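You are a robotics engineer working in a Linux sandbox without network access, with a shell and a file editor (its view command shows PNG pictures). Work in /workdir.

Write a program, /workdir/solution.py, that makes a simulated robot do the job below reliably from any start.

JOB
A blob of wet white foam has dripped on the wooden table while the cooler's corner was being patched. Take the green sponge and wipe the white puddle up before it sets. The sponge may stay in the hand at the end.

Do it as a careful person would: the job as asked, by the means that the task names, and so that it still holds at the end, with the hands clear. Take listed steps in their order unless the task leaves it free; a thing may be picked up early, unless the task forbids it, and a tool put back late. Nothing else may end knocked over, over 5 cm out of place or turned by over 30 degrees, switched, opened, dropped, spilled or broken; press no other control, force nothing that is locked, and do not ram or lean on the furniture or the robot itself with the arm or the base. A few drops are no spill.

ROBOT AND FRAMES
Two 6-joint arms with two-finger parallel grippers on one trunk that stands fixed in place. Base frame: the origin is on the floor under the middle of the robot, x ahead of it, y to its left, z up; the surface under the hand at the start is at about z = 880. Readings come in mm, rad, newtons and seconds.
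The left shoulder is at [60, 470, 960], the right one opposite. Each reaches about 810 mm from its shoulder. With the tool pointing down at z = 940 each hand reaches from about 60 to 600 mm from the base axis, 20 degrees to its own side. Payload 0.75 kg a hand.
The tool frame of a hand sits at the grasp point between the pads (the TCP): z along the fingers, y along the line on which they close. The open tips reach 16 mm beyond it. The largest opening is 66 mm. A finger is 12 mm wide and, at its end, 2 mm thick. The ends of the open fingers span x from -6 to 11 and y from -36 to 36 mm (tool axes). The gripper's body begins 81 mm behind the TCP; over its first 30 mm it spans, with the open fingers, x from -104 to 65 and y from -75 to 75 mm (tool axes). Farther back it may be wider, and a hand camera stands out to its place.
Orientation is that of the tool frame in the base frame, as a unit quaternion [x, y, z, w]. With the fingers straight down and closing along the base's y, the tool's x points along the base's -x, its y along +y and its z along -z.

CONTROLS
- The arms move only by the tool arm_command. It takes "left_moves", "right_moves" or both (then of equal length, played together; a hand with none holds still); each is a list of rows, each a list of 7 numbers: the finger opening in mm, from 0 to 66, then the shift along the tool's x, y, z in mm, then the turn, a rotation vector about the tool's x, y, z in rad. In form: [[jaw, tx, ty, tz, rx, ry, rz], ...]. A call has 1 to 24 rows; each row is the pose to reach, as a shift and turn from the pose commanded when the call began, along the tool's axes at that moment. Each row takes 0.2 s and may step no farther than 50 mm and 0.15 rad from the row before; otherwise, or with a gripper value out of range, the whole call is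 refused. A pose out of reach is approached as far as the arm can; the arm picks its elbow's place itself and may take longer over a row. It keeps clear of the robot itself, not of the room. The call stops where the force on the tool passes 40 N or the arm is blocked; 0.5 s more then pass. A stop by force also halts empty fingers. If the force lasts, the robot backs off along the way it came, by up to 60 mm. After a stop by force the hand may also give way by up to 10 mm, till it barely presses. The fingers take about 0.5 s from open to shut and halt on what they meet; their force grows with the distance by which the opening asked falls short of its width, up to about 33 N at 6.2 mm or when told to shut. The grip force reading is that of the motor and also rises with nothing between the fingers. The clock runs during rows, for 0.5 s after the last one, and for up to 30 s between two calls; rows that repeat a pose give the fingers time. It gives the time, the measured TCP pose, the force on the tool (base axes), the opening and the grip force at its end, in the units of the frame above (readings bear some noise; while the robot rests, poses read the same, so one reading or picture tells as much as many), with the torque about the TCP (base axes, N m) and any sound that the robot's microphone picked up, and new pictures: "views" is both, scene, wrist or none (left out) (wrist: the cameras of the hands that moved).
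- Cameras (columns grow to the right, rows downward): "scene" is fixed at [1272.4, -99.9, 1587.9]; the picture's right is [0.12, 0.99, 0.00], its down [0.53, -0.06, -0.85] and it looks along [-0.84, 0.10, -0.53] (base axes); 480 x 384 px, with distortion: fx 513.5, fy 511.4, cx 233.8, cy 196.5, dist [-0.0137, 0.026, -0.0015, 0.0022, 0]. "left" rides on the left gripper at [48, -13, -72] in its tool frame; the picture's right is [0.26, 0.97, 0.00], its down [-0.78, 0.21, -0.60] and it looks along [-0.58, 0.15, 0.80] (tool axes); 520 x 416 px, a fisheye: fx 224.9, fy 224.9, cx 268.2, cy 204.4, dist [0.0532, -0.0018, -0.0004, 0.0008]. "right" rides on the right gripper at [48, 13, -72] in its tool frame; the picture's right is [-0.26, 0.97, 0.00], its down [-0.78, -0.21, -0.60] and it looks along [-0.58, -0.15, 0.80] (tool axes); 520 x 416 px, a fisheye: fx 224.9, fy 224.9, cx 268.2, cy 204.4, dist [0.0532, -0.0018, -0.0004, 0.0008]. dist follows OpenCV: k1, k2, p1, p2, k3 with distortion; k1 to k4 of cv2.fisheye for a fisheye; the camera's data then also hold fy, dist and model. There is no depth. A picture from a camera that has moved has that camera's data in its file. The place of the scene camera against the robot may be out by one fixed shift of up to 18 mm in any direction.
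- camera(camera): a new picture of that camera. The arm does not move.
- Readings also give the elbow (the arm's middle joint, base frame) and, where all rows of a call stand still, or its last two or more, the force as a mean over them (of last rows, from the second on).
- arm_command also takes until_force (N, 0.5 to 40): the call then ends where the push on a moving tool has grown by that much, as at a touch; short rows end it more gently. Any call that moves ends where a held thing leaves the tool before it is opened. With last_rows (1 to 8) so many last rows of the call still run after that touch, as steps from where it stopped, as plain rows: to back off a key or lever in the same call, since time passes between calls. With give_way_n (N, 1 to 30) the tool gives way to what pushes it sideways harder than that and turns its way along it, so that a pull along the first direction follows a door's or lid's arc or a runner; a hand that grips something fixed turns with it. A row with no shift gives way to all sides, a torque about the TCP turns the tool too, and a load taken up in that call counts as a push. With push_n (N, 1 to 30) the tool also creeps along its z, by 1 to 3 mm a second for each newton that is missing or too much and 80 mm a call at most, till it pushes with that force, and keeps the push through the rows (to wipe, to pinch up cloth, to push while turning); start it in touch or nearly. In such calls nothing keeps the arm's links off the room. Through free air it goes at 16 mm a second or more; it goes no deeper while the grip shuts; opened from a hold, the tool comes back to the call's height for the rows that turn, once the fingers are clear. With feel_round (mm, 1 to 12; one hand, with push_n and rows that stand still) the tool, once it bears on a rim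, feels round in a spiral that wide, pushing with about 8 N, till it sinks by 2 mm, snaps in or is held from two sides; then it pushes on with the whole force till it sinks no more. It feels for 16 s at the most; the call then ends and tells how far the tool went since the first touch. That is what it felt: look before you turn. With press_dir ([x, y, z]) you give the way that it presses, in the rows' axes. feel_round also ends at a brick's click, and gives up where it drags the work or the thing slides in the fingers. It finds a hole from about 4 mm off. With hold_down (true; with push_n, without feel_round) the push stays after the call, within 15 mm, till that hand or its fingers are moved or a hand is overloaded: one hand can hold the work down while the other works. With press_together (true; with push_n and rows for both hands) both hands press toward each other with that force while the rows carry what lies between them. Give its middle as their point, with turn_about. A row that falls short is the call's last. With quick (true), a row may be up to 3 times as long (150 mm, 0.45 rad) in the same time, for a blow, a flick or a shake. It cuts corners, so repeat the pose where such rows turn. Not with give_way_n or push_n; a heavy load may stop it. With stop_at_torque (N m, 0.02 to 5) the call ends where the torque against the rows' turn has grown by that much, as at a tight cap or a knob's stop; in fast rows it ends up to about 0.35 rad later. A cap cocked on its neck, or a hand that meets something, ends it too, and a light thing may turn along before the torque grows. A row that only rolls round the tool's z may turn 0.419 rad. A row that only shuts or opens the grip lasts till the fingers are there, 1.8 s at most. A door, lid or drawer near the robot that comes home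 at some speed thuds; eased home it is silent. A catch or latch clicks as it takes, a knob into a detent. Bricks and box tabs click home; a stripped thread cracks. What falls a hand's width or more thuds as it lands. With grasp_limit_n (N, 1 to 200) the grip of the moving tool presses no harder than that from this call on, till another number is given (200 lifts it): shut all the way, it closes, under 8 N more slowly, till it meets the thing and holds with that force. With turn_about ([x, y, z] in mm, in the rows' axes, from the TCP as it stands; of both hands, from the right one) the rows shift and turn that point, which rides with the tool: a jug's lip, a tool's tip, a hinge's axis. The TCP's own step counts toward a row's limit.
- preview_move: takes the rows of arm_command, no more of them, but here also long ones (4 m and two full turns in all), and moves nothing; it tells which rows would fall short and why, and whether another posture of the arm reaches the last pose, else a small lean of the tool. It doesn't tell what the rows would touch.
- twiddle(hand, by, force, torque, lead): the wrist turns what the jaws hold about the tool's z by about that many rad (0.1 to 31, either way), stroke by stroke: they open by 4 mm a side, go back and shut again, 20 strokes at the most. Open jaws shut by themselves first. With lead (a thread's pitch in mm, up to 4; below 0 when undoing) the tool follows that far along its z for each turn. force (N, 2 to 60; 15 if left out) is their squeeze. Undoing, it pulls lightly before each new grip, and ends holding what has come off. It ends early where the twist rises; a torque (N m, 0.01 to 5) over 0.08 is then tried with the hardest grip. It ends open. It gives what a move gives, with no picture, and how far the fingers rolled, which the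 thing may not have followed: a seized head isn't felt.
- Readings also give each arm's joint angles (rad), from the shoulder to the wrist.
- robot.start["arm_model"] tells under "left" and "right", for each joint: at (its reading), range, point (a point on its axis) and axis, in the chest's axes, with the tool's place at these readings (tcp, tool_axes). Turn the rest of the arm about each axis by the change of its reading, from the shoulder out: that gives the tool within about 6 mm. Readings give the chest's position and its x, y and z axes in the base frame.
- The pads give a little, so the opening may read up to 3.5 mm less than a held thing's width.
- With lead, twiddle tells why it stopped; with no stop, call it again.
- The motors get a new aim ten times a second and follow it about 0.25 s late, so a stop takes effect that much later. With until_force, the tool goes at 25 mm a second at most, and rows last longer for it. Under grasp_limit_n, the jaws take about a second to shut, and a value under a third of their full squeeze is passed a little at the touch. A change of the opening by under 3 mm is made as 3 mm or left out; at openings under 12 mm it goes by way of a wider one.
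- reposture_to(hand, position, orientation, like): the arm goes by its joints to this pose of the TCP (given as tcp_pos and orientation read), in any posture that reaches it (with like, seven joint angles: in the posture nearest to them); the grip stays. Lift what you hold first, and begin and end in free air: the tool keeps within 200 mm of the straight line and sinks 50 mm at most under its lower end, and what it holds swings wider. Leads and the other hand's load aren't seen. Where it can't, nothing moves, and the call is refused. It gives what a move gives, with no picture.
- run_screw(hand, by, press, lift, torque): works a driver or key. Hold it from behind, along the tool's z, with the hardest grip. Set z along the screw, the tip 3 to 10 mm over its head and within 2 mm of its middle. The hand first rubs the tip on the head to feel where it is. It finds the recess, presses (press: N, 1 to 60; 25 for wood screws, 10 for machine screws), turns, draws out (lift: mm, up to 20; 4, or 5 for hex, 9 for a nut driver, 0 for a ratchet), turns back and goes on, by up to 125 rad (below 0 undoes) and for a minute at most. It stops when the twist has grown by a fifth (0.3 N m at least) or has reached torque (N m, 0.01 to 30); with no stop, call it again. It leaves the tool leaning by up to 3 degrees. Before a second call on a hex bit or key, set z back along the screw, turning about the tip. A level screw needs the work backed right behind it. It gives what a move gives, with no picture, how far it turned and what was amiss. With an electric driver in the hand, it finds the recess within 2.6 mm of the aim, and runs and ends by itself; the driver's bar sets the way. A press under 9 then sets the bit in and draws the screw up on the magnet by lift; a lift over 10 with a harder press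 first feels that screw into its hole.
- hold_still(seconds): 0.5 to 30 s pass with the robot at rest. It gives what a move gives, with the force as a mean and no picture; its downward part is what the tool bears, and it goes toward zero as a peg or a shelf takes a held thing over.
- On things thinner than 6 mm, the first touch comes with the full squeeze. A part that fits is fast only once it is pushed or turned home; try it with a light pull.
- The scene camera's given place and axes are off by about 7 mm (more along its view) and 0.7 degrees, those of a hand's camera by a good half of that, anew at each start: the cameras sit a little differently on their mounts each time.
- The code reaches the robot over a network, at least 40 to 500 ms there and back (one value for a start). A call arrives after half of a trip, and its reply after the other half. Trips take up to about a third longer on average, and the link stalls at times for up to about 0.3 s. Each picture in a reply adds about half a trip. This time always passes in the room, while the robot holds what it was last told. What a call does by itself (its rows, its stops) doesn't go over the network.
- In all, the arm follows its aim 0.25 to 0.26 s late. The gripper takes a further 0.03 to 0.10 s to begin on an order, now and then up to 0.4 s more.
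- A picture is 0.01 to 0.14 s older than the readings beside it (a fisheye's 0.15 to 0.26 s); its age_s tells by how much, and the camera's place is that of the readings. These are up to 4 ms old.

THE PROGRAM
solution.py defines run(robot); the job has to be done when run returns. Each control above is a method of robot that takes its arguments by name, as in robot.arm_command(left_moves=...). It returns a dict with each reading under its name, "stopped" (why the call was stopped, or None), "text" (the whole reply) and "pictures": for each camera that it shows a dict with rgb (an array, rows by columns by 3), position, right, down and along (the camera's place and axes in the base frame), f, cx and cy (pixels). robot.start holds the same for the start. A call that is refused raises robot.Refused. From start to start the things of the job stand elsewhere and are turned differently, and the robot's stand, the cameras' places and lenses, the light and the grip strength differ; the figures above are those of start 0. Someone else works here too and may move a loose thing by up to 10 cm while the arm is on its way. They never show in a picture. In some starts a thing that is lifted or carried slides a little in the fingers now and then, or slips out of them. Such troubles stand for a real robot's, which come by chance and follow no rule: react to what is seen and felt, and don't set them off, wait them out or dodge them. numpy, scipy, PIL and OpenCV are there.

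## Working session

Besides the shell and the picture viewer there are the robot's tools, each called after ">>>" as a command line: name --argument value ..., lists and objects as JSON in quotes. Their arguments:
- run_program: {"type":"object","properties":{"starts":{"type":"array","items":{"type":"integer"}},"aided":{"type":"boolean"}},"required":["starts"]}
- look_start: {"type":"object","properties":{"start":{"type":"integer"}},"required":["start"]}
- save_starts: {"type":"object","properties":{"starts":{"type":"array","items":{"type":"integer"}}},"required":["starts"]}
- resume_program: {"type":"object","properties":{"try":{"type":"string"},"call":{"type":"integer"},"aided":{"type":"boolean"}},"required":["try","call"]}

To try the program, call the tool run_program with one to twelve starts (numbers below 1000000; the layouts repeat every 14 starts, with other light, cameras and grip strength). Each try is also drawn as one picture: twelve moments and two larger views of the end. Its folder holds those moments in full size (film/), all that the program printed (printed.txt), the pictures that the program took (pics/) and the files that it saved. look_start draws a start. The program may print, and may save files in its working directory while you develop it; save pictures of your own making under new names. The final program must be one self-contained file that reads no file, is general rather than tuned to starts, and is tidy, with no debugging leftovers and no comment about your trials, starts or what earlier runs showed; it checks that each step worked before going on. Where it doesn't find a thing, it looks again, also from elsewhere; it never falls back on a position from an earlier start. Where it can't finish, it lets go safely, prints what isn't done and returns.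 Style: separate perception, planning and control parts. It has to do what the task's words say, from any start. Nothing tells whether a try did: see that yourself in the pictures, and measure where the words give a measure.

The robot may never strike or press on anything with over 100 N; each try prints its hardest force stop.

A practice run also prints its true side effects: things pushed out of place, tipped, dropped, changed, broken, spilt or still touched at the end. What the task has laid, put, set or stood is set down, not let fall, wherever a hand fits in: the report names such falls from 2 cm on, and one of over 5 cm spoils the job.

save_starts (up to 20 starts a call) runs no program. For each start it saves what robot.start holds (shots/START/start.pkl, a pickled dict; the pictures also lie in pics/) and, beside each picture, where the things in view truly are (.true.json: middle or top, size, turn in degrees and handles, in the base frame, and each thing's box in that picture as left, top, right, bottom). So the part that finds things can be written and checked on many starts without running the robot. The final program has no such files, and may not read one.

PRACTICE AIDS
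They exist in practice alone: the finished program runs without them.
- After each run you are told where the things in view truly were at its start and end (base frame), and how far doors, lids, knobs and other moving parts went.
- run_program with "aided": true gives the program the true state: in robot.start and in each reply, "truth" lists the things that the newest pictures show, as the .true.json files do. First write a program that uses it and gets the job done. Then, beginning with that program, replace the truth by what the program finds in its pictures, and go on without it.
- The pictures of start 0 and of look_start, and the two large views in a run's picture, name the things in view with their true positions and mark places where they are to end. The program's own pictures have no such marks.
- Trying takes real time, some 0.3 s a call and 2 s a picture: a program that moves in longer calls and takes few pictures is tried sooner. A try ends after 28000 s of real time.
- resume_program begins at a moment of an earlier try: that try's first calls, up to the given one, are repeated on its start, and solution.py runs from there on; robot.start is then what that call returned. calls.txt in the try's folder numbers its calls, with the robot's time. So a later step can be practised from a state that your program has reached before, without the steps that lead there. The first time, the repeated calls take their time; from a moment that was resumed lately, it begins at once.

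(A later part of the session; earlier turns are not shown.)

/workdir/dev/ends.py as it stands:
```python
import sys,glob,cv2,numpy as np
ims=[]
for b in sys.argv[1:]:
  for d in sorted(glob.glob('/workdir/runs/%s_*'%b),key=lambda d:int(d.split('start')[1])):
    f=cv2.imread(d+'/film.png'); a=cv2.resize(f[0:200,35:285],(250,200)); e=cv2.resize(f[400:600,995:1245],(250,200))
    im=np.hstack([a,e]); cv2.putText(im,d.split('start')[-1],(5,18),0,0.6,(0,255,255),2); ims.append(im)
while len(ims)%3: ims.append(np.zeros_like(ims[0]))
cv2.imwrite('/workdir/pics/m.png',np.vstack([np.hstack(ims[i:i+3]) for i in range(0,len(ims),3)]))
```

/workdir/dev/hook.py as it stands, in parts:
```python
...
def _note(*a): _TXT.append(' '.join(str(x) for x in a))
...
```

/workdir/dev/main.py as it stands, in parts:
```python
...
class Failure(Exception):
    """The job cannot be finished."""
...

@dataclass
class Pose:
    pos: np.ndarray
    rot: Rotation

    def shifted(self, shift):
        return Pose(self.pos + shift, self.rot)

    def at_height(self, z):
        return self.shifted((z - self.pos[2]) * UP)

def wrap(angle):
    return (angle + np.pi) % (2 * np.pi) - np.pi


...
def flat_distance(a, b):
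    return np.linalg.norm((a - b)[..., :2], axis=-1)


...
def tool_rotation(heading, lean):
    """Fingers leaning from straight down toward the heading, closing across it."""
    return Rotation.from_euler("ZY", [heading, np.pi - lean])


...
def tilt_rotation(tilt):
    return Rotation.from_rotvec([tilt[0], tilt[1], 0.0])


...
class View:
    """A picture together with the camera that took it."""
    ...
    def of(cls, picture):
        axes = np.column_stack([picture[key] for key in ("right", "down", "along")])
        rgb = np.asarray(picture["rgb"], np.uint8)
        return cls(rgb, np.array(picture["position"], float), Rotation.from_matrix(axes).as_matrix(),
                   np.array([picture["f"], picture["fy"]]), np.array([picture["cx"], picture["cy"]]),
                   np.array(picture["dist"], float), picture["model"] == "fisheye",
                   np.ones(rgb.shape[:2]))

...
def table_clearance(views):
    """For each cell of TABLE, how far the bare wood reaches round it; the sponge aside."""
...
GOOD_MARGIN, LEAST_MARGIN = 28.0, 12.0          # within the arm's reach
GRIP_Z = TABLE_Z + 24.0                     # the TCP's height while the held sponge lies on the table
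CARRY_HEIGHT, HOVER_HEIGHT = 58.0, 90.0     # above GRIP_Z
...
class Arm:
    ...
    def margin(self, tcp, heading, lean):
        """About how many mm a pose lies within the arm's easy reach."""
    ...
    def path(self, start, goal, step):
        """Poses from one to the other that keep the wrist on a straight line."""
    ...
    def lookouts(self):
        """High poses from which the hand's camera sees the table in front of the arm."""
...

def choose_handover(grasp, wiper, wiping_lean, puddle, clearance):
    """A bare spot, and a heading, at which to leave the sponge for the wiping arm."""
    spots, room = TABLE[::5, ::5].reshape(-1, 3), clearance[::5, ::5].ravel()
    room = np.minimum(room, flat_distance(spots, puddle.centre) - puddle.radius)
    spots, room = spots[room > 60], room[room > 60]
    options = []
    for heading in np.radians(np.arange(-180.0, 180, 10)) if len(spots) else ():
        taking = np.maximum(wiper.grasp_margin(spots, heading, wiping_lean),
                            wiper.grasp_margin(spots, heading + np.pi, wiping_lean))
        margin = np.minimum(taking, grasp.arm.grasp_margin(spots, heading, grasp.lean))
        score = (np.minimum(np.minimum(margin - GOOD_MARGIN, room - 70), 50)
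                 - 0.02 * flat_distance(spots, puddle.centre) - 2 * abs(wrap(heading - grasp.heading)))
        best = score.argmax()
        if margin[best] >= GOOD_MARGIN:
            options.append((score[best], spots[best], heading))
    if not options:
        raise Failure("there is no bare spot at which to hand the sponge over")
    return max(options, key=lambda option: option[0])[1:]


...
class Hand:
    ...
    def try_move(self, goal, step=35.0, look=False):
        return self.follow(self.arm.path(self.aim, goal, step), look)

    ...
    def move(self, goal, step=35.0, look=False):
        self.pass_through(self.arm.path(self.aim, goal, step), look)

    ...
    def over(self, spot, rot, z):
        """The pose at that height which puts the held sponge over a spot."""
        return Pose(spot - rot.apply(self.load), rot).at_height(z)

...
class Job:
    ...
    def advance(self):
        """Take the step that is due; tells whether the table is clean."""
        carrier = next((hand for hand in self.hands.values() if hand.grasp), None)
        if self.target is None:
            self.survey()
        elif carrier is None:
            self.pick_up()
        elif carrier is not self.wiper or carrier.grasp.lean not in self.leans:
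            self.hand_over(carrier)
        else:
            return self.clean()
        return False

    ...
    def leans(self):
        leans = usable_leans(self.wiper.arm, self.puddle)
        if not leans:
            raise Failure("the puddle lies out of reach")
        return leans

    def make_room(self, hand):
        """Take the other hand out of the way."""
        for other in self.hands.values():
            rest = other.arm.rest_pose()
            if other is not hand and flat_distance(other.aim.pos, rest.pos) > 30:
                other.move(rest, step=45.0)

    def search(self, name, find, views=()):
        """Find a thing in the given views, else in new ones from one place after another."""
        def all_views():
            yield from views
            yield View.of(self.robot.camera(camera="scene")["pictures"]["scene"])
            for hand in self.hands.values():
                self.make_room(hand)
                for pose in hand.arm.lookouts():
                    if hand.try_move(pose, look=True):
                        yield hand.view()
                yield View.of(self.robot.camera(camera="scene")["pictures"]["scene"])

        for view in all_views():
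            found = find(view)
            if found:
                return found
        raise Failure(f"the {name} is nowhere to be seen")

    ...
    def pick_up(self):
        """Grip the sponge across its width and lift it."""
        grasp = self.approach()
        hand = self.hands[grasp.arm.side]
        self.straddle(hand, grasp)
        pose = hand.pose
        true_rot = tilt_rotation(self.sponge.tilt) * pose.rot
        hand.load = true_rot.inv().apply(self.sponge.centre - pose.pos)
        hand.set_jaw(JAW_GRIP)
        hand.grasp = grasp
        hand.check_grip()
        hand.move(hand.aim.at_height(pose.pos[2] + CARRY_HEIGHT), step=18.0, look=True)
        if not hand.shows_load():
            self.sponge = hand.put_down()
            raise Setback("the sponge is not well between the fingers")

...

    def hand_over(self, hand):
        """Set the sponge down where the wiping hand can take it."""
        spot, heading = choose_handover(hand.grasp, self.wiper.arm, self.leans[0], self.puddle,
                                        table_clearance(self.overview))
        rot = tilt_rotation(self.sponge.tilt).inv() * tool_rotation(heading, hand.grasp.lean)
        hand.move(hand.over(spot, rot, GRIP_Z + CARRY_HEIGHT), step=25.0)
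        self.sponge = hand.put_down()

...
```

```bash
cd /workdir; python --version; cp dev/main.py dev/main_v7.py; python - <<'EOF'
p='dev/main.py'; s=open(p).read()
def rep(a,b):
    global s
    assert s.count(a)==1,(s.count(a),a); s=s.replace(a,b)

rep('''def choose_handover(grasp, wiper, wiping_lean, puddle, clearance):
    """A bare spot, and a heading, at which to leave the sponge for the wiping arm."""
''','''@dataclass
class Handover:
    spot: np.ndarray
    heading: float
    slack: float        # mm to spare, in both arms' reach and in bare table


def choose_handover(grasp, wiper, wiping_lean, puddle, clearance):
    """A bare place at which to leave the sponge for the wiping arm, or None."""
''')
rep('''        score = (np.minimum(np.minimum(margin - GOOD_MARGIN, room - 70), 50)
                 - 0.02 * flat_distance(spots, puddle.centre) - 2 * abs(wrap(heading - grasp.heading)))
        best = score.argmax()
        if margin[best] >= GOOD_MARGIN:
            options.append((score[best], spots[best], heading))
    if not options:
        raise Failure("there is no bare spot at which to hand the sponge over")
    return max(options, key=lambda option: option[0])[1:]
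''','''        slack = np.minimum(margin - GOOD_MARGIN, room - 70)
        score = (np.minimum(slack, 50) - 0.02 * flat_distance(spots, puddle.centre)
                 - 2 * abs(wrap(heading - grasp.heading)))
        best = np.where(margin >= GOOD_MARGIN, score, -np.inf).argmax()
        if margin[best] >= GOOD_MARGIN:
            options.append((score[best], Handover(spots[best], heading, slack[best])))
    return max(options, key=lambda option: option[0])[1] if options else None
''')
rep('''        elif carrier is not self.wiper or carrier.grasp.lean not in self.leans:
''','''        elif not self.can_wipe(carrier.grasp):
''')
rep('''    def make_room(self, hand):
''','''    def can_wipe(self, grasp):
        return grasp.arm is self.wiper.arm and grasp.lean in self.leans

    def make_room(self, hand):
''')
rep('''    def search(self, name, find, views=()):
        """Find a thing in the given views, else in new ones from one place after another."""
        def all_views():
            yield from views
            yield View.of(self.robot.camera(camera="scene")["pictures"]["scene"])
            for hand in self.hands.values():
                self.make_room(hand)
                for pose in hand.arm.lookouts():
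                    if hand.try_move(pose, look=True):
                        yield hand.view()
                yield View.of(self.robot.camera(camera="scene")["pictures"]["scene"])

        for view in all_views():
''','''    def look_around(self):
        """New views of the table, from one place after another."""
        yield View.of(self.robot.camera(camera="scene")["pictures"]["scene"])
        for hand in self.hands.values():
            self.make_room(hand)
            for pose in hand.arm.lookouts():
                if hand.try_move(pose, look=True):
                    yield hand.view()
            yield View.of(self.robot.camera(camera="scene")["pictures"]["scene"])

    def search(self, name, find, views=()):
        """Find a thing in the given views, else in new ones."""
        for view in itertools.chain(views, self.look_around()):
''')
rep('''            hand = self.hands[grasp.arm.side]
            self.make_room(hand)
            behind, height''','''            if not self.can_wipe(grasp):
                self.scout_handover(grasp)
            hand = self.hands[grasp.arm.side]
            self.make_room(hand)
            behind, height''')
rep('''    def hand_over(self, hand):
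        """Set the sponge down where the wiping hand can take it."""
        spot, heading = choose_handover(hand.grasp, self.wiper.arm, self.leans[0], self.puddle,
                                        table_clearance(self.overview))
        rot = tilt_rotation(self.sponge.tilt).inv() * tool_rotation(heading, hand.grasp.lean)
        hand.move(hand.over(spot, rot, GRIP_Z + CARRY_HEIGHT), step=25.0)
''','''    def plan_handover(self, grasp):
        return choose_handover(grasp, self.wiper.arm, self.leans[0], self.puddle,
                               table_clearance(self.overview))

    def scout_handover(self, grasp):
        """See more of the table until it shows a roomy place for handing the sponge over."""
        views = self.look_around()
        while len(self.overview) < 16:
            place = self.plan_handover(grasp)
            view = None if place and place.slack >= 20 else next(views, None)
            if view is None:
                return
            self.overview.append(view)

    def hand_over(self, hand):
        """Set the sponge down where the wiping hand can take it."""
        place = self.plan_handover(hand.grasp)
        if place is None:
            raise Failure("there is no bare spot at which to hand the sponge over")
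        rot = tilt_rotation(self.sponge.tilt).inv() * tool_rotation(place.heading, hand.grasp.lean)
        hand.move(hand.over(place.spot, rot, GRIP_Z + CARRY_HEIGHT), step=25.0)
''')
open(p,'w').write(s)
EOF
cat >> dev/hook.py <<'EOF'
_ch=choose_handover
def choose_handover(g,w,l,p,c):
    x=_ch(g,w,l,p,c); _note('     handover',x)
    im=cv2.cvtColor((c*2).clip(0,255).astype(np.uint8),cv2.COLOR_GRAY2BGR); im[c>60,0]=0; im[c==0]=(90,0,0)
    if x: cv2.circle(im,(int((x.spot[1]+600)/2),int((x.spot[0]-140)/2)),29,(0,0,255),1)
    cv2.imwrite('room_%03d_%04d.png'%(len(_LOG),len(_TXT)),im[::-1,::-1][:,110:490])
    return x
EOF
awk 'length>104' dev/main.py; cat dev/main.py dev/hook.py > solution.py; python -c "import solution"
```

```text
Python 3.13.15
```

>>> run_program --starts '[700002,14,1009]' --aided true

```text
start 700002: the program ran to its end; ended at 124 s after 62 calls; force stops 0; side effects: none; picture: runs/033_start700002/film.png
truly, at the start (base frame, mm): sponge middle [441.0, -196.0, 896.0]; sanding block middle [650.0, -200.0, 895.0], turned -80.0 degrees; cotton rag middle [661.0, -450.0, 881.0], its own corners [[590.0, -350.0, 881.0], [577.0, -537.0, 882.0], [727.0, -542.0, 888.0], [737.0, -360.0, 883.0]], 95% lying open; crumb of old foam middle [675.0, 40.0, 883.0], turned 30.0 degrees
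truly, at the end (base frame, mm): sponge middle [463.0, -41.0, 960.0]; crumb of old foam middle [675.0, 40.0, 883.0], turned 30.0 degrees; sanding block middle [650.0, -200.0, 895.0], turned -80.0 degrees; bench brush middle [758.0, 35.0, 903.0], turned -86.0 degrees; hanging loop middle [734.0, 187.0, 883.0]; cotton rag middle [661.0, -450.0, 881.0], its own corners [[590.0, -350.0, 881.0], [577.0, -537.0, 882.0], [727.0, -542.0, 888.0], [737.0, -360.0, 883.0]], 95% lying open; plastic spreader middle [864.0, -138.0, 884.0], turned 28.0 degrees
truly, parts that move: cooler latch turns from 0 (shut) to 90 (open) degrees: -0 at the start, -0 to -0 on the way, -0 at the end; drain end carrying handle turns from 0 (shut) to 168 (open) degrees: -0 at the start, -0 to -0 on the way, -0 at the end; cooler lid turns from 0 (shut) to 100 (open) degrees: -0 at the start, -0 to -0 on the way, -0 at the end
The puddle is wiped up; the sponge is still in the hand.
calls 61 t 124.0

start 14: the program ran to its end; ended at 123 s after 60 calls; force stops 0; side effects: none; picture: runs/033_start14/film.png
truly, at the start (base frame, mm): sponge middle [389.0, -62.0, 896.0]; crumb of old foam middle [725.0, 90.0, 883.0], turned 30.0 degrees
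truly, at the end (base frame, mm): sponge middle [522.0, -6.0, 950.0]; crumb of old foam middle [725.0, 90.0, 883.0], turned 30.0 degrees; sanding block middle [700.0, -150.0, 895.0], turned -80.0 degrees; bench brush middle [808.0, 85.0, 903.0], turned -86.0 degrees; hanging loop middle [784.0, 237.0, 883.0]; plastic spreader middle [914.0, -88.0, 884.0], turned 28.0 degrees; clear zip bag middle [878.0, -245.0, 882.0]; cotton rag middle [711.0, -400.0, 881.0], its own corners [[640.0, -300.0, 881.0], [627.0, -487.0, 882.0], [777.0, -492.0, 888.0], [787.0, -310.0, 883.0]], 95% lying open
truly, parts that move: cooler latch turns from 0 (shut) to 90 (open) degrees: -0 at the start, -0 to -0 on the way, -0 at the end; drain end carrying handle turns from 0 (shut) to 168 (open) degrees: -0 at the start, -0 to -0 on the way, -0 at the end; cooler lid turns from 0 (shut) to 100 (open) degrees: -0 at the start, -0 to -0 on the way, -0 at the end
The puddle is wiped up; the sponge is still in the hand.
calls 59 t 122.8

start 1009: the program ran to its end; ended at 119 s after 60 calls; force stops 0; side effects: none; picture: runs/033_start1009/film.png
truly, at the start (base frame, mm): sponge middle [381.0, -150.0, 896.0]
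truly, at the end (base frame, mm): sponge middle [516.0, -47.0, 961.0]; crumb of old foam middle [725.0, 40.0, 883.0], turned 30.0 degrees; bench brush middle [808.0, 35.0, 903.0], turned -86.0 degrees; hanging loop middle [784.0, 187.0, 883.0]
truly, parts that move: cooler latch turns from 0 (shut) to 90 (open) degrees: -0 at the start, -0 to -0 on the way, -0 at the end; drain end carrying handle turns from 0 (shut) to 168 (open) degrees: -0 at the start, -0 to -0 on the way, -0 at the end; cooler lid turns from 0 (shut) to 100 (open) degrees: -0 at the start, -0 to -0 on the way, -0 at the end
The puddle is wiped up; the sponge is still in the hand.
calls 59 t 119.1
```

```bash
cd /workdir; cp dev/main.py solution.py; grep -h handover runs/033_*/trace.txt; python - <<'EOF'
import glob,cv2,numpy as np
rows=[]
for d in sorted(glob.glob('/workdir/runs/033_*')):
    ims=[cv2.imread(f) for f in sorted(glob.glob(d+'/room_*.png'))][:4]
    while len(ims)<4: ims.append(np.zeros_like(ims[0]))
    rows.append(np.hstack(ims)); print(d)
cv2.imwrite('/workdir/pics/m.png',np.vstack(rows))
EOF
```

```text
     handover Handover(spot=array([400.,  50., 880.]), heading=np.float64(1.0471975511965976), slack=np.float64(0.7078400480555729))
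     handover Handover(spot=array([400.,  50., 880.]), heading=np.float64(1.0471975511965976), slack=np.float64(0.7078400480555729))
4 10.6 l advance/pick_up/approach/scout_handover/look_around aim [ 337.   154.6 1070. ] err [ 2.3 -2.  -6.6] rot [ 0.3  0.5 -0. ] F [ 12.1 -11.1   3. ] jaw 66.0 0.2  T [381.0, -150.0, 896.0] 912.0
     handover Handover(spot=array([430., -40., 880.]), heading=np.float64(1.5707963267948966), slack=np.float64(29.392138413174052))
     handover Handover(spot=array([430., -40., 880.]), heading=np.float64(1.5707963267948966), slack=np.float64(29.392138413174052))
     handover Handover(spot=array([390., -80., 880.]), heading=np.float64(-0.6981317007977318), slack=np.float64(9.734359671889024))
     handover Handover(spot=array([390., -80., 880.]), heading=np.float64(-0.6981317007977318), slack=np.float64(9.734359671889024))
4 10.8 l advance/pick_up/approach/scout_handover/look_around aim [ 337.1  154.3 1070. ] err [ 3.9 -0.6 -5.3] rot [0.3 0.4 0.2] F [ 11.8 -11.4   3.5] jaw 65.9 0.0  T [389.0, -62.0, 896.0] 912.0
     handover Handover(spot=array([410., -30., 880.]), heading=np.float64(1.7453292519943295), slack=np.float64(28.814636062544423))
     handover Handover(spot=array([410., -30., 880.]), heading=np.float64(1.7453292519943295), slack=np.float64(28.814636062544423))
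     handover None
     handover Handover(spot=array([370.,  50., 880.]), heading=np.float64(0.8726646259971648), slack=np.float64(12.87339742040264))
4 10.1 l advance/pick_up/approach/scout_handover/look_around aim [ 337.1  154.3 1069.9] err [ 5.9 -2.1 -6.3] rot [ 0.3  0.7 -0. ] F [ 11.5 -11.1   2.8] jaw 66.0 0.1  T [441.0, -196.0, 896.0] 912.0
     handover Handover(spot=array([370.,  50., 880.]), heading=np.float64(0.8726646259971648), slack=np.float64(12.87339742040264))
5 12.2 l advance/pick_up/approach/scout_handover/look_around aim [ 428.5  268.4 1069.9] err [-1.3  2.6 -6.8] rot [-0.   1.1 -0.3] F [-5.2  1.6 -7.6] jaw 66.0 0.0  T [441.0, -196.0, 896.0] 912.0
     handover Handover(spot=array([390., -20., 880.]), heading=np.float64(1.5707963267948966), slack=np.float64(42.0))
     handover Handover(spot=array([390., -20., 880.]), heading=np.float64(1.5707963267948966), slack=np.float64(42.0))
/workdir/runs/033_start1009
/workdir/runs/033_start14
/workdir/runs/033_start700002
```

View /workdir/pics/m.png

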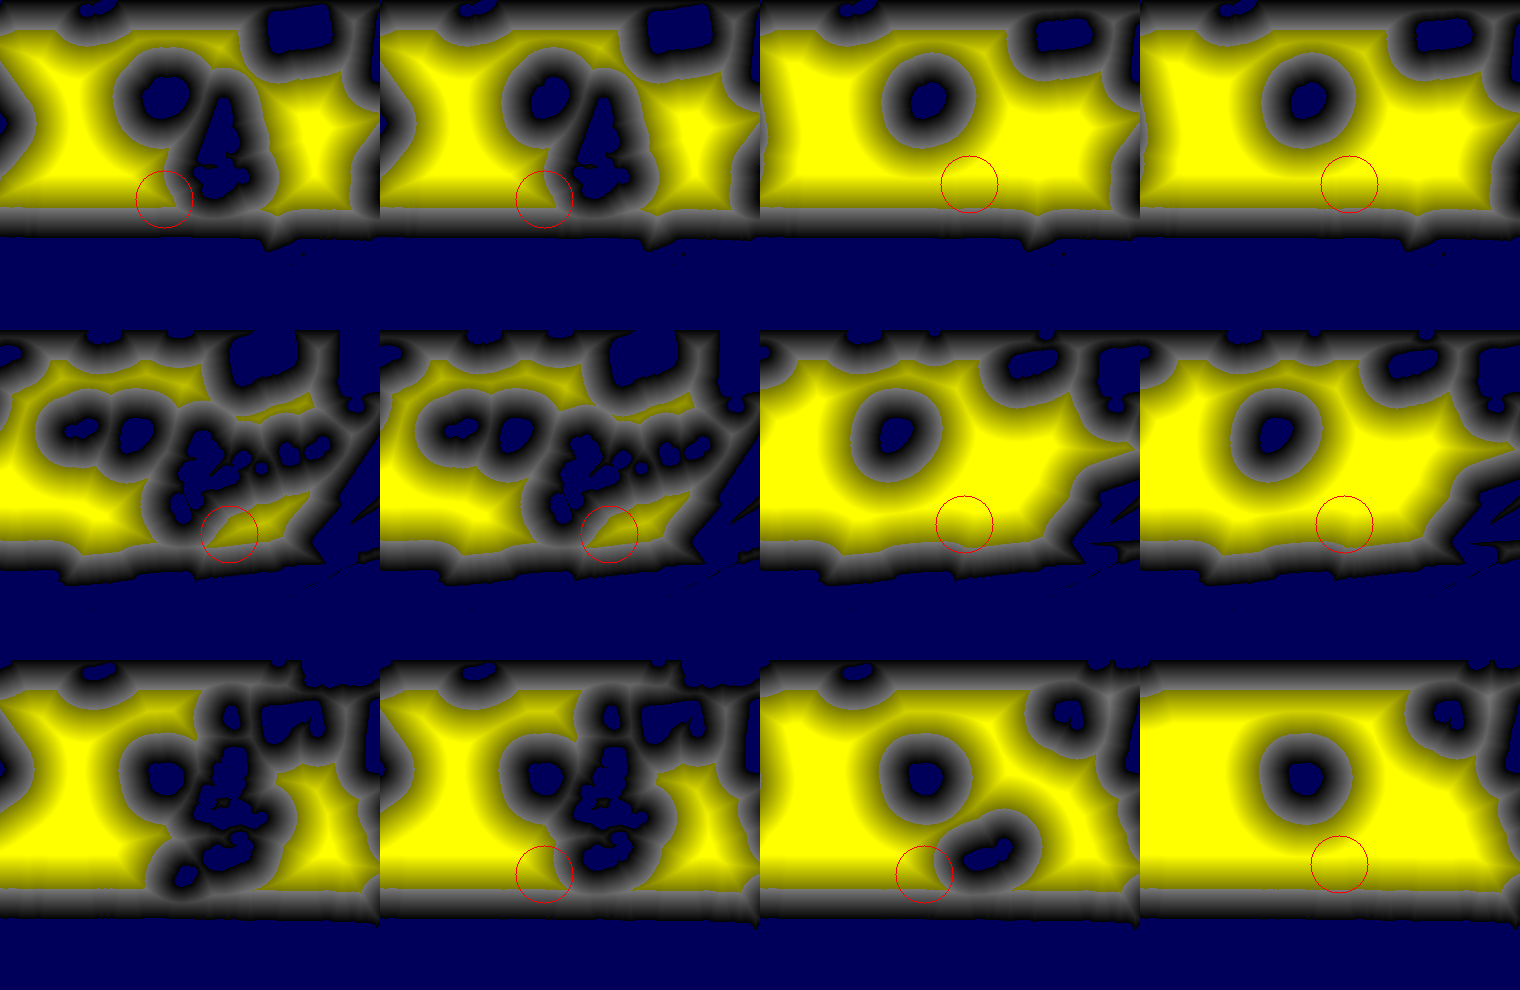

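```bash
cd /workdir; cmp dev/main.py solution.py; python - <<'EOF'
import numpy as np
r=np.random.default_rng(5)
s=[int(r.integers(200,70000))*14+k%14 for k in range(48)]
for i in range(0,48,12): print(s[i:i+12],[x%14 for x in s[i:i+12]])
EOF
```

```text
[658294, 789447, 24936, 792319, 460954, 506371, 618666, 282079, 959988, 55505, 274396, 377437] [0, 1, 2, 3, 4, 5, 6, 7, 8, 9, 10, 11]
[560964, 401967, 130872, 47041, 3782, 50445, 148222, 979193, 189426, 640297, 735960, 231961] [12, 13, 0, 1, 2, 3, 4, 5, 6, 7, 8, 9]
[278610, 427837, 260034, 954785, 176456, 879999, 782294, 827781, 115882, 386251, 616510, 484589] [10, 11, 12, 13, 0, 1, 2, 3, 4, 5, 6, 7]
[653486, 664057, 650618, 62227, 940042, 545733, 885710, 268059, 356064, 862389, 185434, 65553] [8, 9, 10, 11, 12, 13, 0, 1, 2, 3, 4, 5]
```

>>> run_program --starts '[658294,789447,24936,792319,460954,506371,618666,282079,959988,55505,274396,377437]'

```text
start 658294: the program ran to its end; ended at 150 s after 70 calls; force stops 0; side effects: none; picture: runs/034_start658294/film.png
truly, at the start (base frame, mm): sponge middle [389.0, -62.0, 896.0]; sanding block middle [700.0, -150.0, 895.0], turned -80.0 degrees
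truly, at the end (base frame, mm): sponge middle [525.0, -2.0, 959.0]; crumb of old foam middle [725.0, 90.0, 883.0], turned 30.0 degrees; sanding block middle [700.0, -150.0, 895.0], turned -80.0 degrees; bench brush middle [808.0, 85.0, 903.0], turned -86.0 degrees; hanging loop middle [784.0, 237.0, 883.0]; clear zip bag middle [878.0, -245.0, 882.0]
truly, parts that move: cooler latch turns from 0 (shut) to 90 (open) degrees: -0 at the start, -0 to -0 on the way, -0 at the end; cooler lid turns from 0 (shut) to 100 (open) degrees: -0 at the start, -0 to -0 on the way, -0 at the end
The puddle is wiped up; the sponge is still in the hand.

start 789447: the program ran to its end; ended at 203 s after 104 calls; force stops 0; side effects: none; picture: runs/034_start789447/film.png
truly, at the start (base frame, mm): sponge middle [381.0, -150.0, 896.0]; sanding block middle [700.0, -200.0, 895.0], turned -80.0 degrees
truly, at the end (base frame, mm): sponge middle [513.0, -48.0, 963.0]; crumb of old foam middle [725.0, 40.0, 883.0], turned 30.0 degrees; sanding block middle [700.0, -200.0, 895.0], turned -80.0 degrees; bench brush middle [808.0, 35.0, 903.0], turned -86.0 degrees; hanging loop middle [784.0, 187.0, 883.0]; plastic spreader middle [914.0, -138.0, 884.0], turned 28.0 degrees
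truly, parts that move: cooler latch turns from 0 (shut) to 90 (open) degrees: -0 at the start, -0 to -0 on the way, -0 at the end; drain end carrying handle turns from 0 (shut) to 168 (open) degrees: -0 at the start, -0 to -0 on the way, -0 at the end; cooler lid turns from 0 (shut) to 100 (open) degrees: -0 at the start, -0 to -0 on the way, -0 at the end
The puddle is wiped up; the sponge is still in the hand.

start 24936: the program ran to its end; ended at 124 s after 62 calls; force stops 0; side effects: none; picture: runs/034_start24936/film.png
truly, at the start (base frame, mm): sponge middle [441.0, -196.0, 896.0]; sanding block middle [650.0, -200.0, 895.0], turned -80.0 degrees
truly, at the end (base frame, mm): sponge middle [458.0, -45.0, 959.0]; crumb of old foam middle [675.0, 40.0, 883.0], turned 30.0 degrees; sanding block middle [650.0, -200.0, 895.0], turned -80.0 degrees; bench brush middle [758.0, 35.0, 903.0], turned -86.0 degrees; hanging loop middle [734.0, 187.0, 883.0]; cotton rag middle [661.0, -450.0, 881.0], its own corners [[590.0, -350.0, 881.0], [577.0, -537.0, 882.0], [727.0, -542.0, 888.0], [737.0, -360.0, 883.0]], 95% lying open
truly, parts that move: cooler latch turns from 0 (shut) to 90 (open) degrees: -0 at the start, -0 to -0 on the way, -0 at the end; drain end carrying handle turns from 0 (shut) to 168 (open) degrees: -0 at the start, -0 to -0 on the way, -0 at the end; cooler lid turns from 0 (shut) to 100 (open) degrees: -0 at the start, -0 to -0 on the way, -0 at the end
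Trying again: the puddle is not where it seemed to be.
The puddle is wiped up; the sponge is still in the hand.

start 792319: the program ran to its end; ended at 128 s after 59 calls; force stops 0; side effects: none; picture: runs/034_start792319/film.png
truly, at the start (base frame, mm): sponge middle [331.0, -98.0, 896.0]; sanding block middle [650.0, -250.0, 895.0], turned -80.0 degrees; crumb of old foam middle [675.0, -10.0, 883.0], turned 30.0 degrees
truly, at the end (base frame, mm): sponge middle [454.0, 50.0, 935.0]; crumb of old foam middle [675.0, -10.0, 883.0], turned 30.0 degrees; hanging loop middle [734.0, 137.0, 883.0]; bench brush middle [758.0, -15.0, 903.0], turned -86.0 degrees; sanding block middle [650.0, -250.0, 895.0], turned -80.0 degrees; cooler latch middle [704.0, 312.0, 944.0], turned to -0.0 degrees (shut 0.0, open 90.0)
truly, parts that move: cooler latch turns from 0 (shut) to 90 (open) degrees: -0 at the start, -0 to -0 on the way, -0 at the end; drain end carrying handle turns from 0 (shut) to 168 (open) degrees: -0 at the start, -0 to -0 on the way, -0 at the end
The puddle is wiped up; the sponge is still in the hand.

start 460954: the program ran to its end; ended at 84 s after 36 calls; force stops 0; side effects: none; picture: runs/034_start460954/film.png
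truly, at the start (base frame, mm): sponge middle [401.0, 6.0, 896.0]; sanding block middle [650.0, -200.0, 895.0], turned -80.0 degrees
truly, at the end (base frame, mm): sponge middle [459.0, -45.0, 962.0]; crumb of old foam middle [675.0, 40.0, 883.0], turned 30.0 degrees; sanding block middle [650.0, -200.0, 895.0], turned -80.0 degrees; bench brush middle [758.0, 35.0, 903.0], turned -86.0 degrees; hanging loop middle [734.0, 187.0, 883.0]; cotton rag middle [661.0, -450.0, 881.0], its own corners [[590.0, -350.0, 881.0], [577.0, -537.0, 882.0], [727.0, -542.0, 888.0], [737.0, -360.0, 883.0]], 95% lying open
truly, parts that move: cooler latch turns from 0 (shut) to 90 (open) degrees: -0 at the start, -0 to -0 on the way, -0 at the end; drain end carrying handle turns from 0 (shut) to 168 (open) degrees: -0 at the start, -0 to -0 on the way, -0 at the end; cooler lid turns from 0 (shut) to 100 (open) degrees: -0 at the start, -0 to -0 on the way, -0 at the end
The puddle is wiped up; the sponge is still in the hand.

start 506371: the program ran to its end; ended at 119 s after 60 calls; force stops 0; side effects: none; picture: runs/034_start506371/film.png
truly, at the start (base frame, mm): sponge middle [546.0, -133.0, 896.0]
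truly, at the end (base frame, mm): sponge middle [467.0, -42.0, 951.0]; crumb of old foam middle [675.0, 40.0, 883.0], turned 30.0 degrees; sanding block middle [650.0, -200.0, 895.0], turned -80.0 degrees; bench brush middle [758.0, 35.0, 903.0], turned -86.0 degrees; hanging loop middle [734.0, 187.0, 883.0]; cotton rag middle [661.0, -450.0, 881.0], its own corners [[590.0, -350.0, 881.0], [577.0, -537.0, 882.0], [727.0, -542.0, 888.0], [737.0, -360.0, 883.0]], 95% lying open; plastic spreader middle [864.0, -138.0, 884.0], turned 28.0 degrees
truly, parts that move: cooler latch turns from 0 (shut) to 90 (open) degrees: -0 at the start, -0 to -0 on the way, -0 at the end; drain end carrying handle turns from 0 (shut) to 168 (open) degrees: -0 at the start, -0 to -0 on the way, -0 at the end; cooler lid turns from 0 (shut) to 100 (open) degrees: -0 at the start, -0 to -0 on the way, -0 at the end
The puddle is wiped up; the sponge is still in the hand.

start 618666: the program ran to its end; ended at 81 s after 34 calls; force stops 0; side effects: none; picture: runs/034_start618666/film.png
truly, at the start (base frame, mm): sponge middle [438.0, -246.0, 896.0]; sanding block middle [650.0, -250.0, 895.0], turned -80.0 degrees; crumb of old foam middle [675.0, -10.0, 883.0], turned 30.0 degrees
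truly, at the end (base frame, mm): sponge middle [456.0, 89.0, 952.0]; crumb of old foam middle [675.0, -10.0, 883.0], turned 30.0 degrees; hanging loop middle [734.0, 137.0, 883.0]; cooler latch middle [704.0, 312.0, 944.0], turned to -0.0 degrees (shut 0.0, open 90.0); bench brush middle [758.0, -15.0, 903.0], turned -86.0 degrees; sanding block middle [650.0, -250.0, 895.0], turned -80.0 degrees
truly, parts that move: cooler latch turns from 0 (shut) to 90 (open) degrees: -0 at the start, -0 to -0 on the way, -0 at the end; drain end carrying handle turns from 0 (shut) to 168 (open) degrees: -0 at the start, -0 to -0 on the way, -0 at the end
The puddle is wiped up; the sponge is still in the hand.

start 282079: the program ran to its end; ended at 98 s after 50 calls; force stops 1, the hardest at 40 N; side effects: none; picture: runs/034_start282079/film.png
truly, at the start (base frame, mm): sponge middle [300.0, -11.0, 896.0]; sanding block middle [600.0, -150.0, 895.0], turned -80.0 degrees; crumb of old foam middle [625.0, 90.0, 883.0], turned 30.0 degrees; cooler latch middle [655.0, 412.0, 944.0], turned to -0.0 degrees (shut 0.0, open 90.0); hanging loop middle [684.0, 237.0, 883.0]; bench brush middle [708.0, 85.0, 903.0], turned -86.0 degrees
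truly, at the end (base frame, mm): sponge middle [415.0, 4.0, 954.0]; crumb of old foam middle [625.0, 90.0, 883.0], turned 30.0 degrees; sanding block middle [600.0, -150.0, 895.0], turned -80.0 degrees; bench brush middle [708.0, 85.0, 903.0], turned -86.0 degrees; hanging loop middle [684.0, 237.0, 883.0]; cotton rag middle [611.0, -400.0, 881.0], its own corners [[540.0, -300.0, 881.0], [527.0, -487.0, 882.0], [677.0, -492.0, 888.0], [687.0, -310.0, 883.0]], 95% lying open
truly, parts that move: cooler latch turns from 0 (shut) to 90 (open) degrees: -0 at the start, -0 to -0 on the way, -0 at the end; drain end carrying handle turns from 0 (shut) to 168 (open) degrees: -0 at the start, -0 to -0 on the way, -0 at the end; cooler lid turns from 0 (shut) to 100 (open) degrees: -0 at the start, -0 to -0 on the way, -0 at the end
The puddle is wiped up; the sponge is still in the hand.

start 959988: the program ran to its end; ended at 72 s after 35 calls; force stops 0; side effects: none; picture: runs/034_start959988/film.png
truly, at the start (base frame, mm): sponge middle [369.0, -49.0, 896.0]
truly, at the end (base frame, mm): sponge middle [449.0, 91.0, 963.0]; crumb of old foam middle [675.0, -10.0, 883.0], turned 30.0 degrees; hanging loop middle [734.0, 137.0, 883.0]; cooler latch middle [704.0, 312.0, 944.0], turned to -0.0 degrees (shut 0.0, open 90.0); bench brush middle [758.0, -15.0, 903.0], turned -86.0 degrees; sanding block middle [650.0, -250.0, 895.0], turned -80.0 degrees
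truly, parts that move: cooler latch turns from 0 (shut) to 90 (open) degrees: -0 at the start, -0 to -0 on the way, -0 at the end; drain end carrying handle turns from 0 (shut) to 168 (open) degrees: -0 at the start, -0 to -0 on the way, -0 at the end
The puddle is wiped up; the sponge is still in the hand.

start 55505: the program ran to its end; ended at 73 s after 35 calls; force stops 0; side effects: none; picture: runs/034_start55505/film.png
truly, at the start (base frame, mm): sponge middle [365.0, -42.0, 896.0]; sanding block middle [650.0, -200.0, 895.0], turned -80.0 degrees
truly, at the end (base frame, mm): sponge middle [452.0, -49.0, 965.0]; crumb of old foam middle [675.0, 40.0, 883.0], turned 30.0 degrees; sanding block middle [650.0, -200.0, 895.0], turned -80.0 degrees; bench brush middle [758.0, 35.0, 903.0], turned -86.0 degrees; hanging loop middle [734.0, 187.0, 883.0]; cotton rag middle [661.0, -450.0, 881.0], its own corners [[590.0, -350.0, 881.0], [577.0, -537.0, 882.0], [727.0, -542.0, 888.0], [737.0, -360.0, 883.0]], 95% lying open; plastic spreader middle [864.0, -138.0, 884.0], turned 28.0 degrees
truly, parts that move: cooler latch turns from 0 (shut) to 90 (open) degrees: -0 at the start, -0 to -0 on the way, -0 at the end; drain end carrying handle turns from 0 (shut) to 168 (open) degrees: -0 at the start, -0 to -0 on the way, -0 at the end; cooler lid turns from 0 (shut) to 100 (open) degrees: -0 at the start, -0 to -0 on the way, -0 at the end
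The puddle is wiped up; the sponge is still in the hand.

start 274396: the program ran to its end; ended at 94 s after 41 calls; force stops 0; side effects: none; picture: runs/034_start274396/film.png
truly, at the start (base frame, mm): sponge middle [486.0, -186.0, 896.0]; sanding block middle [600.0, -250.0, 895.0], turned -80.0 degrees; hanging loop middle [684.0, 137.0, 883.0]
truly, at the end (base frame, mm): sponge middle [403.0, 90.0, 951.0]; crumb of old foam middle [625.0, -10.0, 883.0], turned 30.0 degrees; hanging loop middle [684.0, 137.0, 883.0]; cooler latch middle [654.0, 312.0, 944.0], turned to -0.0 degrees (shut 0.0, open 90.0); bench brush middle [708.0, -15.0, 903.0], turned -86.0 degrees; sanding block middle [600.0, -250.0, 895.0], turned -80.0 degrees
truly, parts that move: cooler latch turns from 0 (shut) to 90 (open) degrees: -0 at the start, -0 to -0 on the way, -0 at the end; drain end carrying handle turns from 0 (shut) to 168 (open) degrees: -0 at the start, -0 to -0 on the way, -0 at the end
The puddle is wiped up; the sponge is still in the hand.

start 377437: the program ran to its end; ended at 111 s after 59 calls; force stops 0; side effects: none; picture: runs/034_start377437/film.png
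truly, at the start (base frame, mm): sponge middle [534.0, -96.0, 896.0]; sanding block middle [650.0, -200.0, 895.0], turned -80.0 degrees
truly, at the end (base frame, mm): sponge middle [464.0, -43.0, 958.0]; crumb of old foam middle [675.0, 40.0, 883.0], turned 30.0 degrees; sanding block middle [650.0, -200.0, 895.0], turned -80.0 degrees; bench brush middle [758.0, 35.0, 903.0], turned -86.0 degrees; hanging loop middle [734.0, 187.0, 883.0]; cotton rag middle [661.0, -450.0, 881.0], its own corners [[590.0, -350.0, 881.0], [577.0, -537.0, 882.0], [727.0, -542.0, 888.0], [737.0, -360.0, 883.0]], 95% lying open
truly, parts that move: cooler latch turns from 0 (shut) to 90 (open) degrees: -0 at the start, -0 to -0 on the way, -0 at the end; cooler lid turns from 0 (shut) to 100 (open) degrees: -0 at the start, -0 to -0 on the way, -0 at the end
The puddle is wiped up; the sponge is still in the hand.
```

```bash
cd /workdir; python dev/ends.py 034; cut -c1-170 runs/034_start789447/calls.txt | head -110
```

```text
1 2.5 s arm_command
2 5.0 s arm_command
3 7.3 s arm_command
4 8.1 s camera
5 11.2 s arm_command
6 13.8 s arm_command
7 16.6 s arm_command
8 19.2 s arm_command
9 20.9 s arm_command
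10 22.4 s arm_command
11 24.2 s arm_command
12 27.7 s arm_command
13 28.8 s arm_command
14 29.8 s arm_command
15 31.6 s arm_command
16 32.7 s arm_command
17 34.5 s arm_command
18 37.5 s arm_command
19 38.9 s arm_command
20 40.0 s arm_command
21 40.9 s arm_command
22 43.5 s arm_command
23 45.5 s arm_command
24 47.2 s arm_command
25 48.5 s arm_command
26 49.7 s arm_command
27 52.0 s arm_command
28 53.7 s arm_command
29 54.9 s arm_command
30 57.5 s arm_command
31 59.5 s arm_command
32 61.3 s arm_command
33 62.6 s arm_command
34 63.7 s arm_command
35 66.0 s arm_command
36 68.0 s arm_command
37 71.6 s arm_command
38 73.5 s arm_command
39 75.3 s arm_command
40 76.7 s arm_command
41 77.7 s arm_command
42 78.8 s arm_command
43 81.2 s arm_command
44 82.9 s arm_command
45 84.2 s arm_command
46 85.2 s arm_command
47 86.9 s arm_command
48 89.0 s arm_command
49 90.8 s arm_command
50 92.1 s arm_command
51 93.3 s arm_command
52 95.4 s arm_command
53 97.8 s arm_command
54 99.1 s arm_command
55 101.3 s arm_command
56 103.3 s arm_command
57 105.0 s arm_command
58 106.4 s arm_command
59 107.3 s arm_command
60 108.5 s arm_command
61 110.8 s arm_command
62 112.4 s arm_command
63 113.8 s arm_command
64 116.4 s arm_command
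65 118.2 s arm_command
66 120.0 s arm_command
67 121.3 s arm_command
68 122.5 s arm_command
69 123.9 s arm_command
70 127.2 s arm_command
71 131.0 s arm_command
72 133.4 s arm_command
73 135.0 s arm_command
74 136.5 s arm_command
75 138.3 s arm_command
76 141.8 s arm_command
77 143.2 s arm_command
78 144.1 s arm_command
79 145.9 s arm_command
80 147.1 s arm_command
81 148.9 s arm_command
82 151.2 s arm_command
83 152.6 s arm_command
84 153.9 s arm_command
85 154.9 s arm_command
86 155.8 s arm_command
87 156.8 s arm_command
88 159.3 s arm_command
89 162.2 s arm_command
90 164.9 s arm_command
91 168.2 s arm_command
92 171.7 s arm_command
93 174.5 s arm_command
94 177.8 s arm_command
95 181.0 s arm_command
96 183.8 s arm_command
97 187.0 s arm_command
98 190.3 s arm_command
99 191.5 s arm_command
100 194.9 s arm_command
101 196.0 s arm_command
102 197.8 s arm_command
103 200.1 s arm_command
104 203.2 s arm_command
```

View /workdir/pics/m.png

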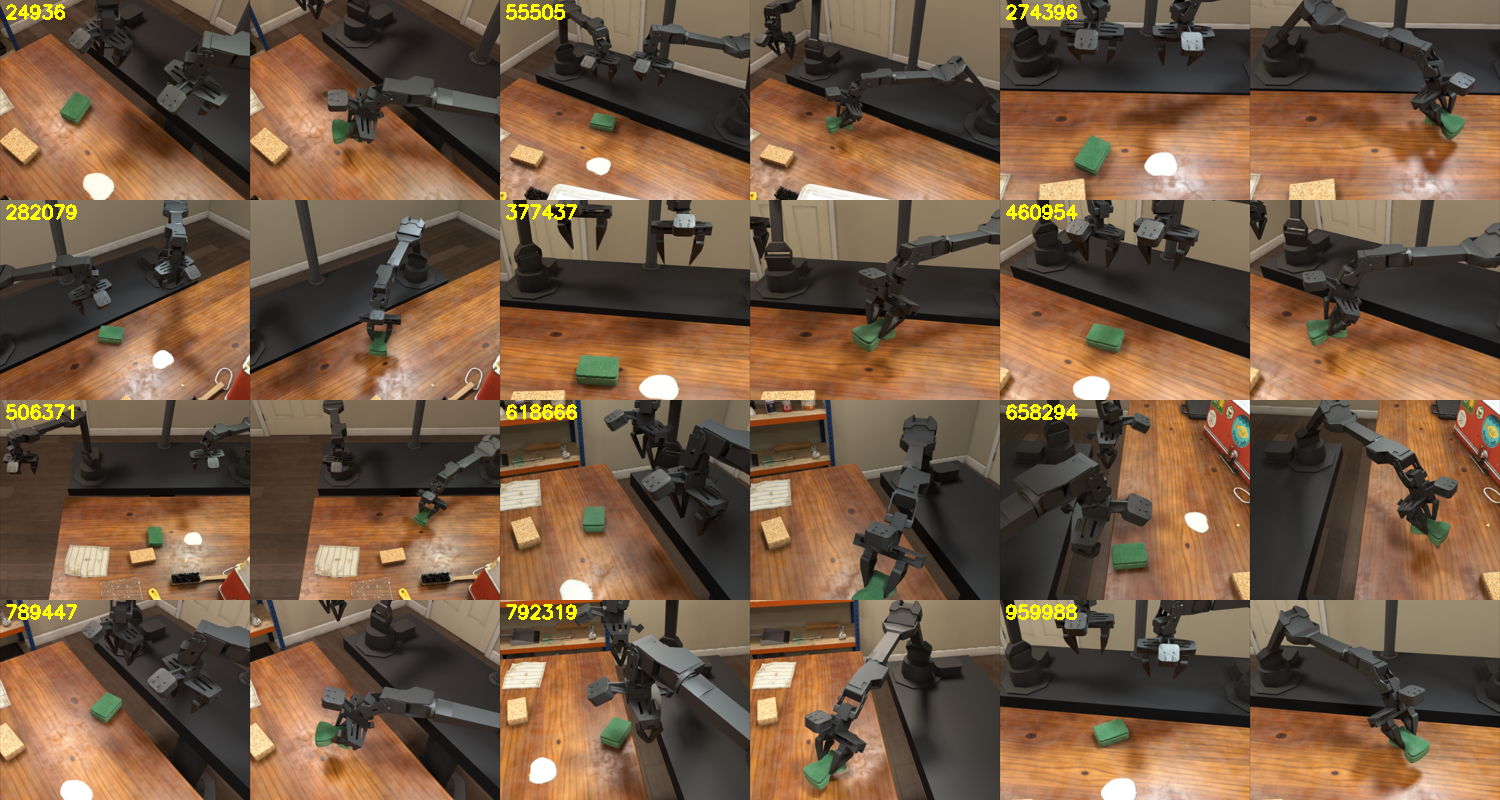

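```bash
cd /workdir; cat > dev/lastpics.py <<'EOF'
import sys,glob,cv2,numpy as np
ims=[]
for b in sys.argv[1:]:
  for d in sorted(glob.glob('/workdir/runs/%s*'%b),key=lambda d:int(d.split('start')[1])):
    fs=[f for f in sorted(glob.glob(d+'/pics/*.png')) if 'scene' not in f][-2:]
    im=np.hstack([cv2.resize(cv2.imread(f),(260,208),interpolation=cv2.INTER_AREA) for f in fs]); cv2.putText(im,d.split('start')[-1],(5,18),0,0.6,(0,255,255),2); ims.append(im)
while len(ims)%3: ims.append(np.zeros_like(ims[0]))
cv2.imwrite('/workdir/pics/l.png',np.vstack([np.hstack(ims[i:i+3]) for i in range(0,len(ims),3)]))
EOF
python dev/lastpics.py 034
cat > dev/allpics.py <<'EOF'
import sys,glob,cv2,numpy as np,os
d=glob.glob('/workdir/runs/%s'%sys.argv[1])[0]; a,b=int(sys.argv[2]),int(sys.argv[3]); n=int(sys.argv[4]) if len(sys.argv)>4 else 6
w=1560//n; h=w*4//5
ims=[]
for f in sorted(glob.glob(d+'/pics/*.png')):
    k=os.path.basename(f)
    if a<=int(k[:3])<=b:
        im=cv2.resize(cv2.imread(f),(w,h),interpolation=cv2.INTER_AREA); cv2.putText(im,k[:5],(5,18),0,0.6,(0,255,255),2); ims.append(im)
while len(ims)%n: ims.append(np.zeros_like(ims[0]))
cv2.imwrite('/workdir/pics/a.png',np.vstack([np.hstack(ims[i:i+n]) for i in range(0,len(ims),n)]))
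EOF
python dev/allpics.py 034_start789447 13 80
```

```text
(no output)
```

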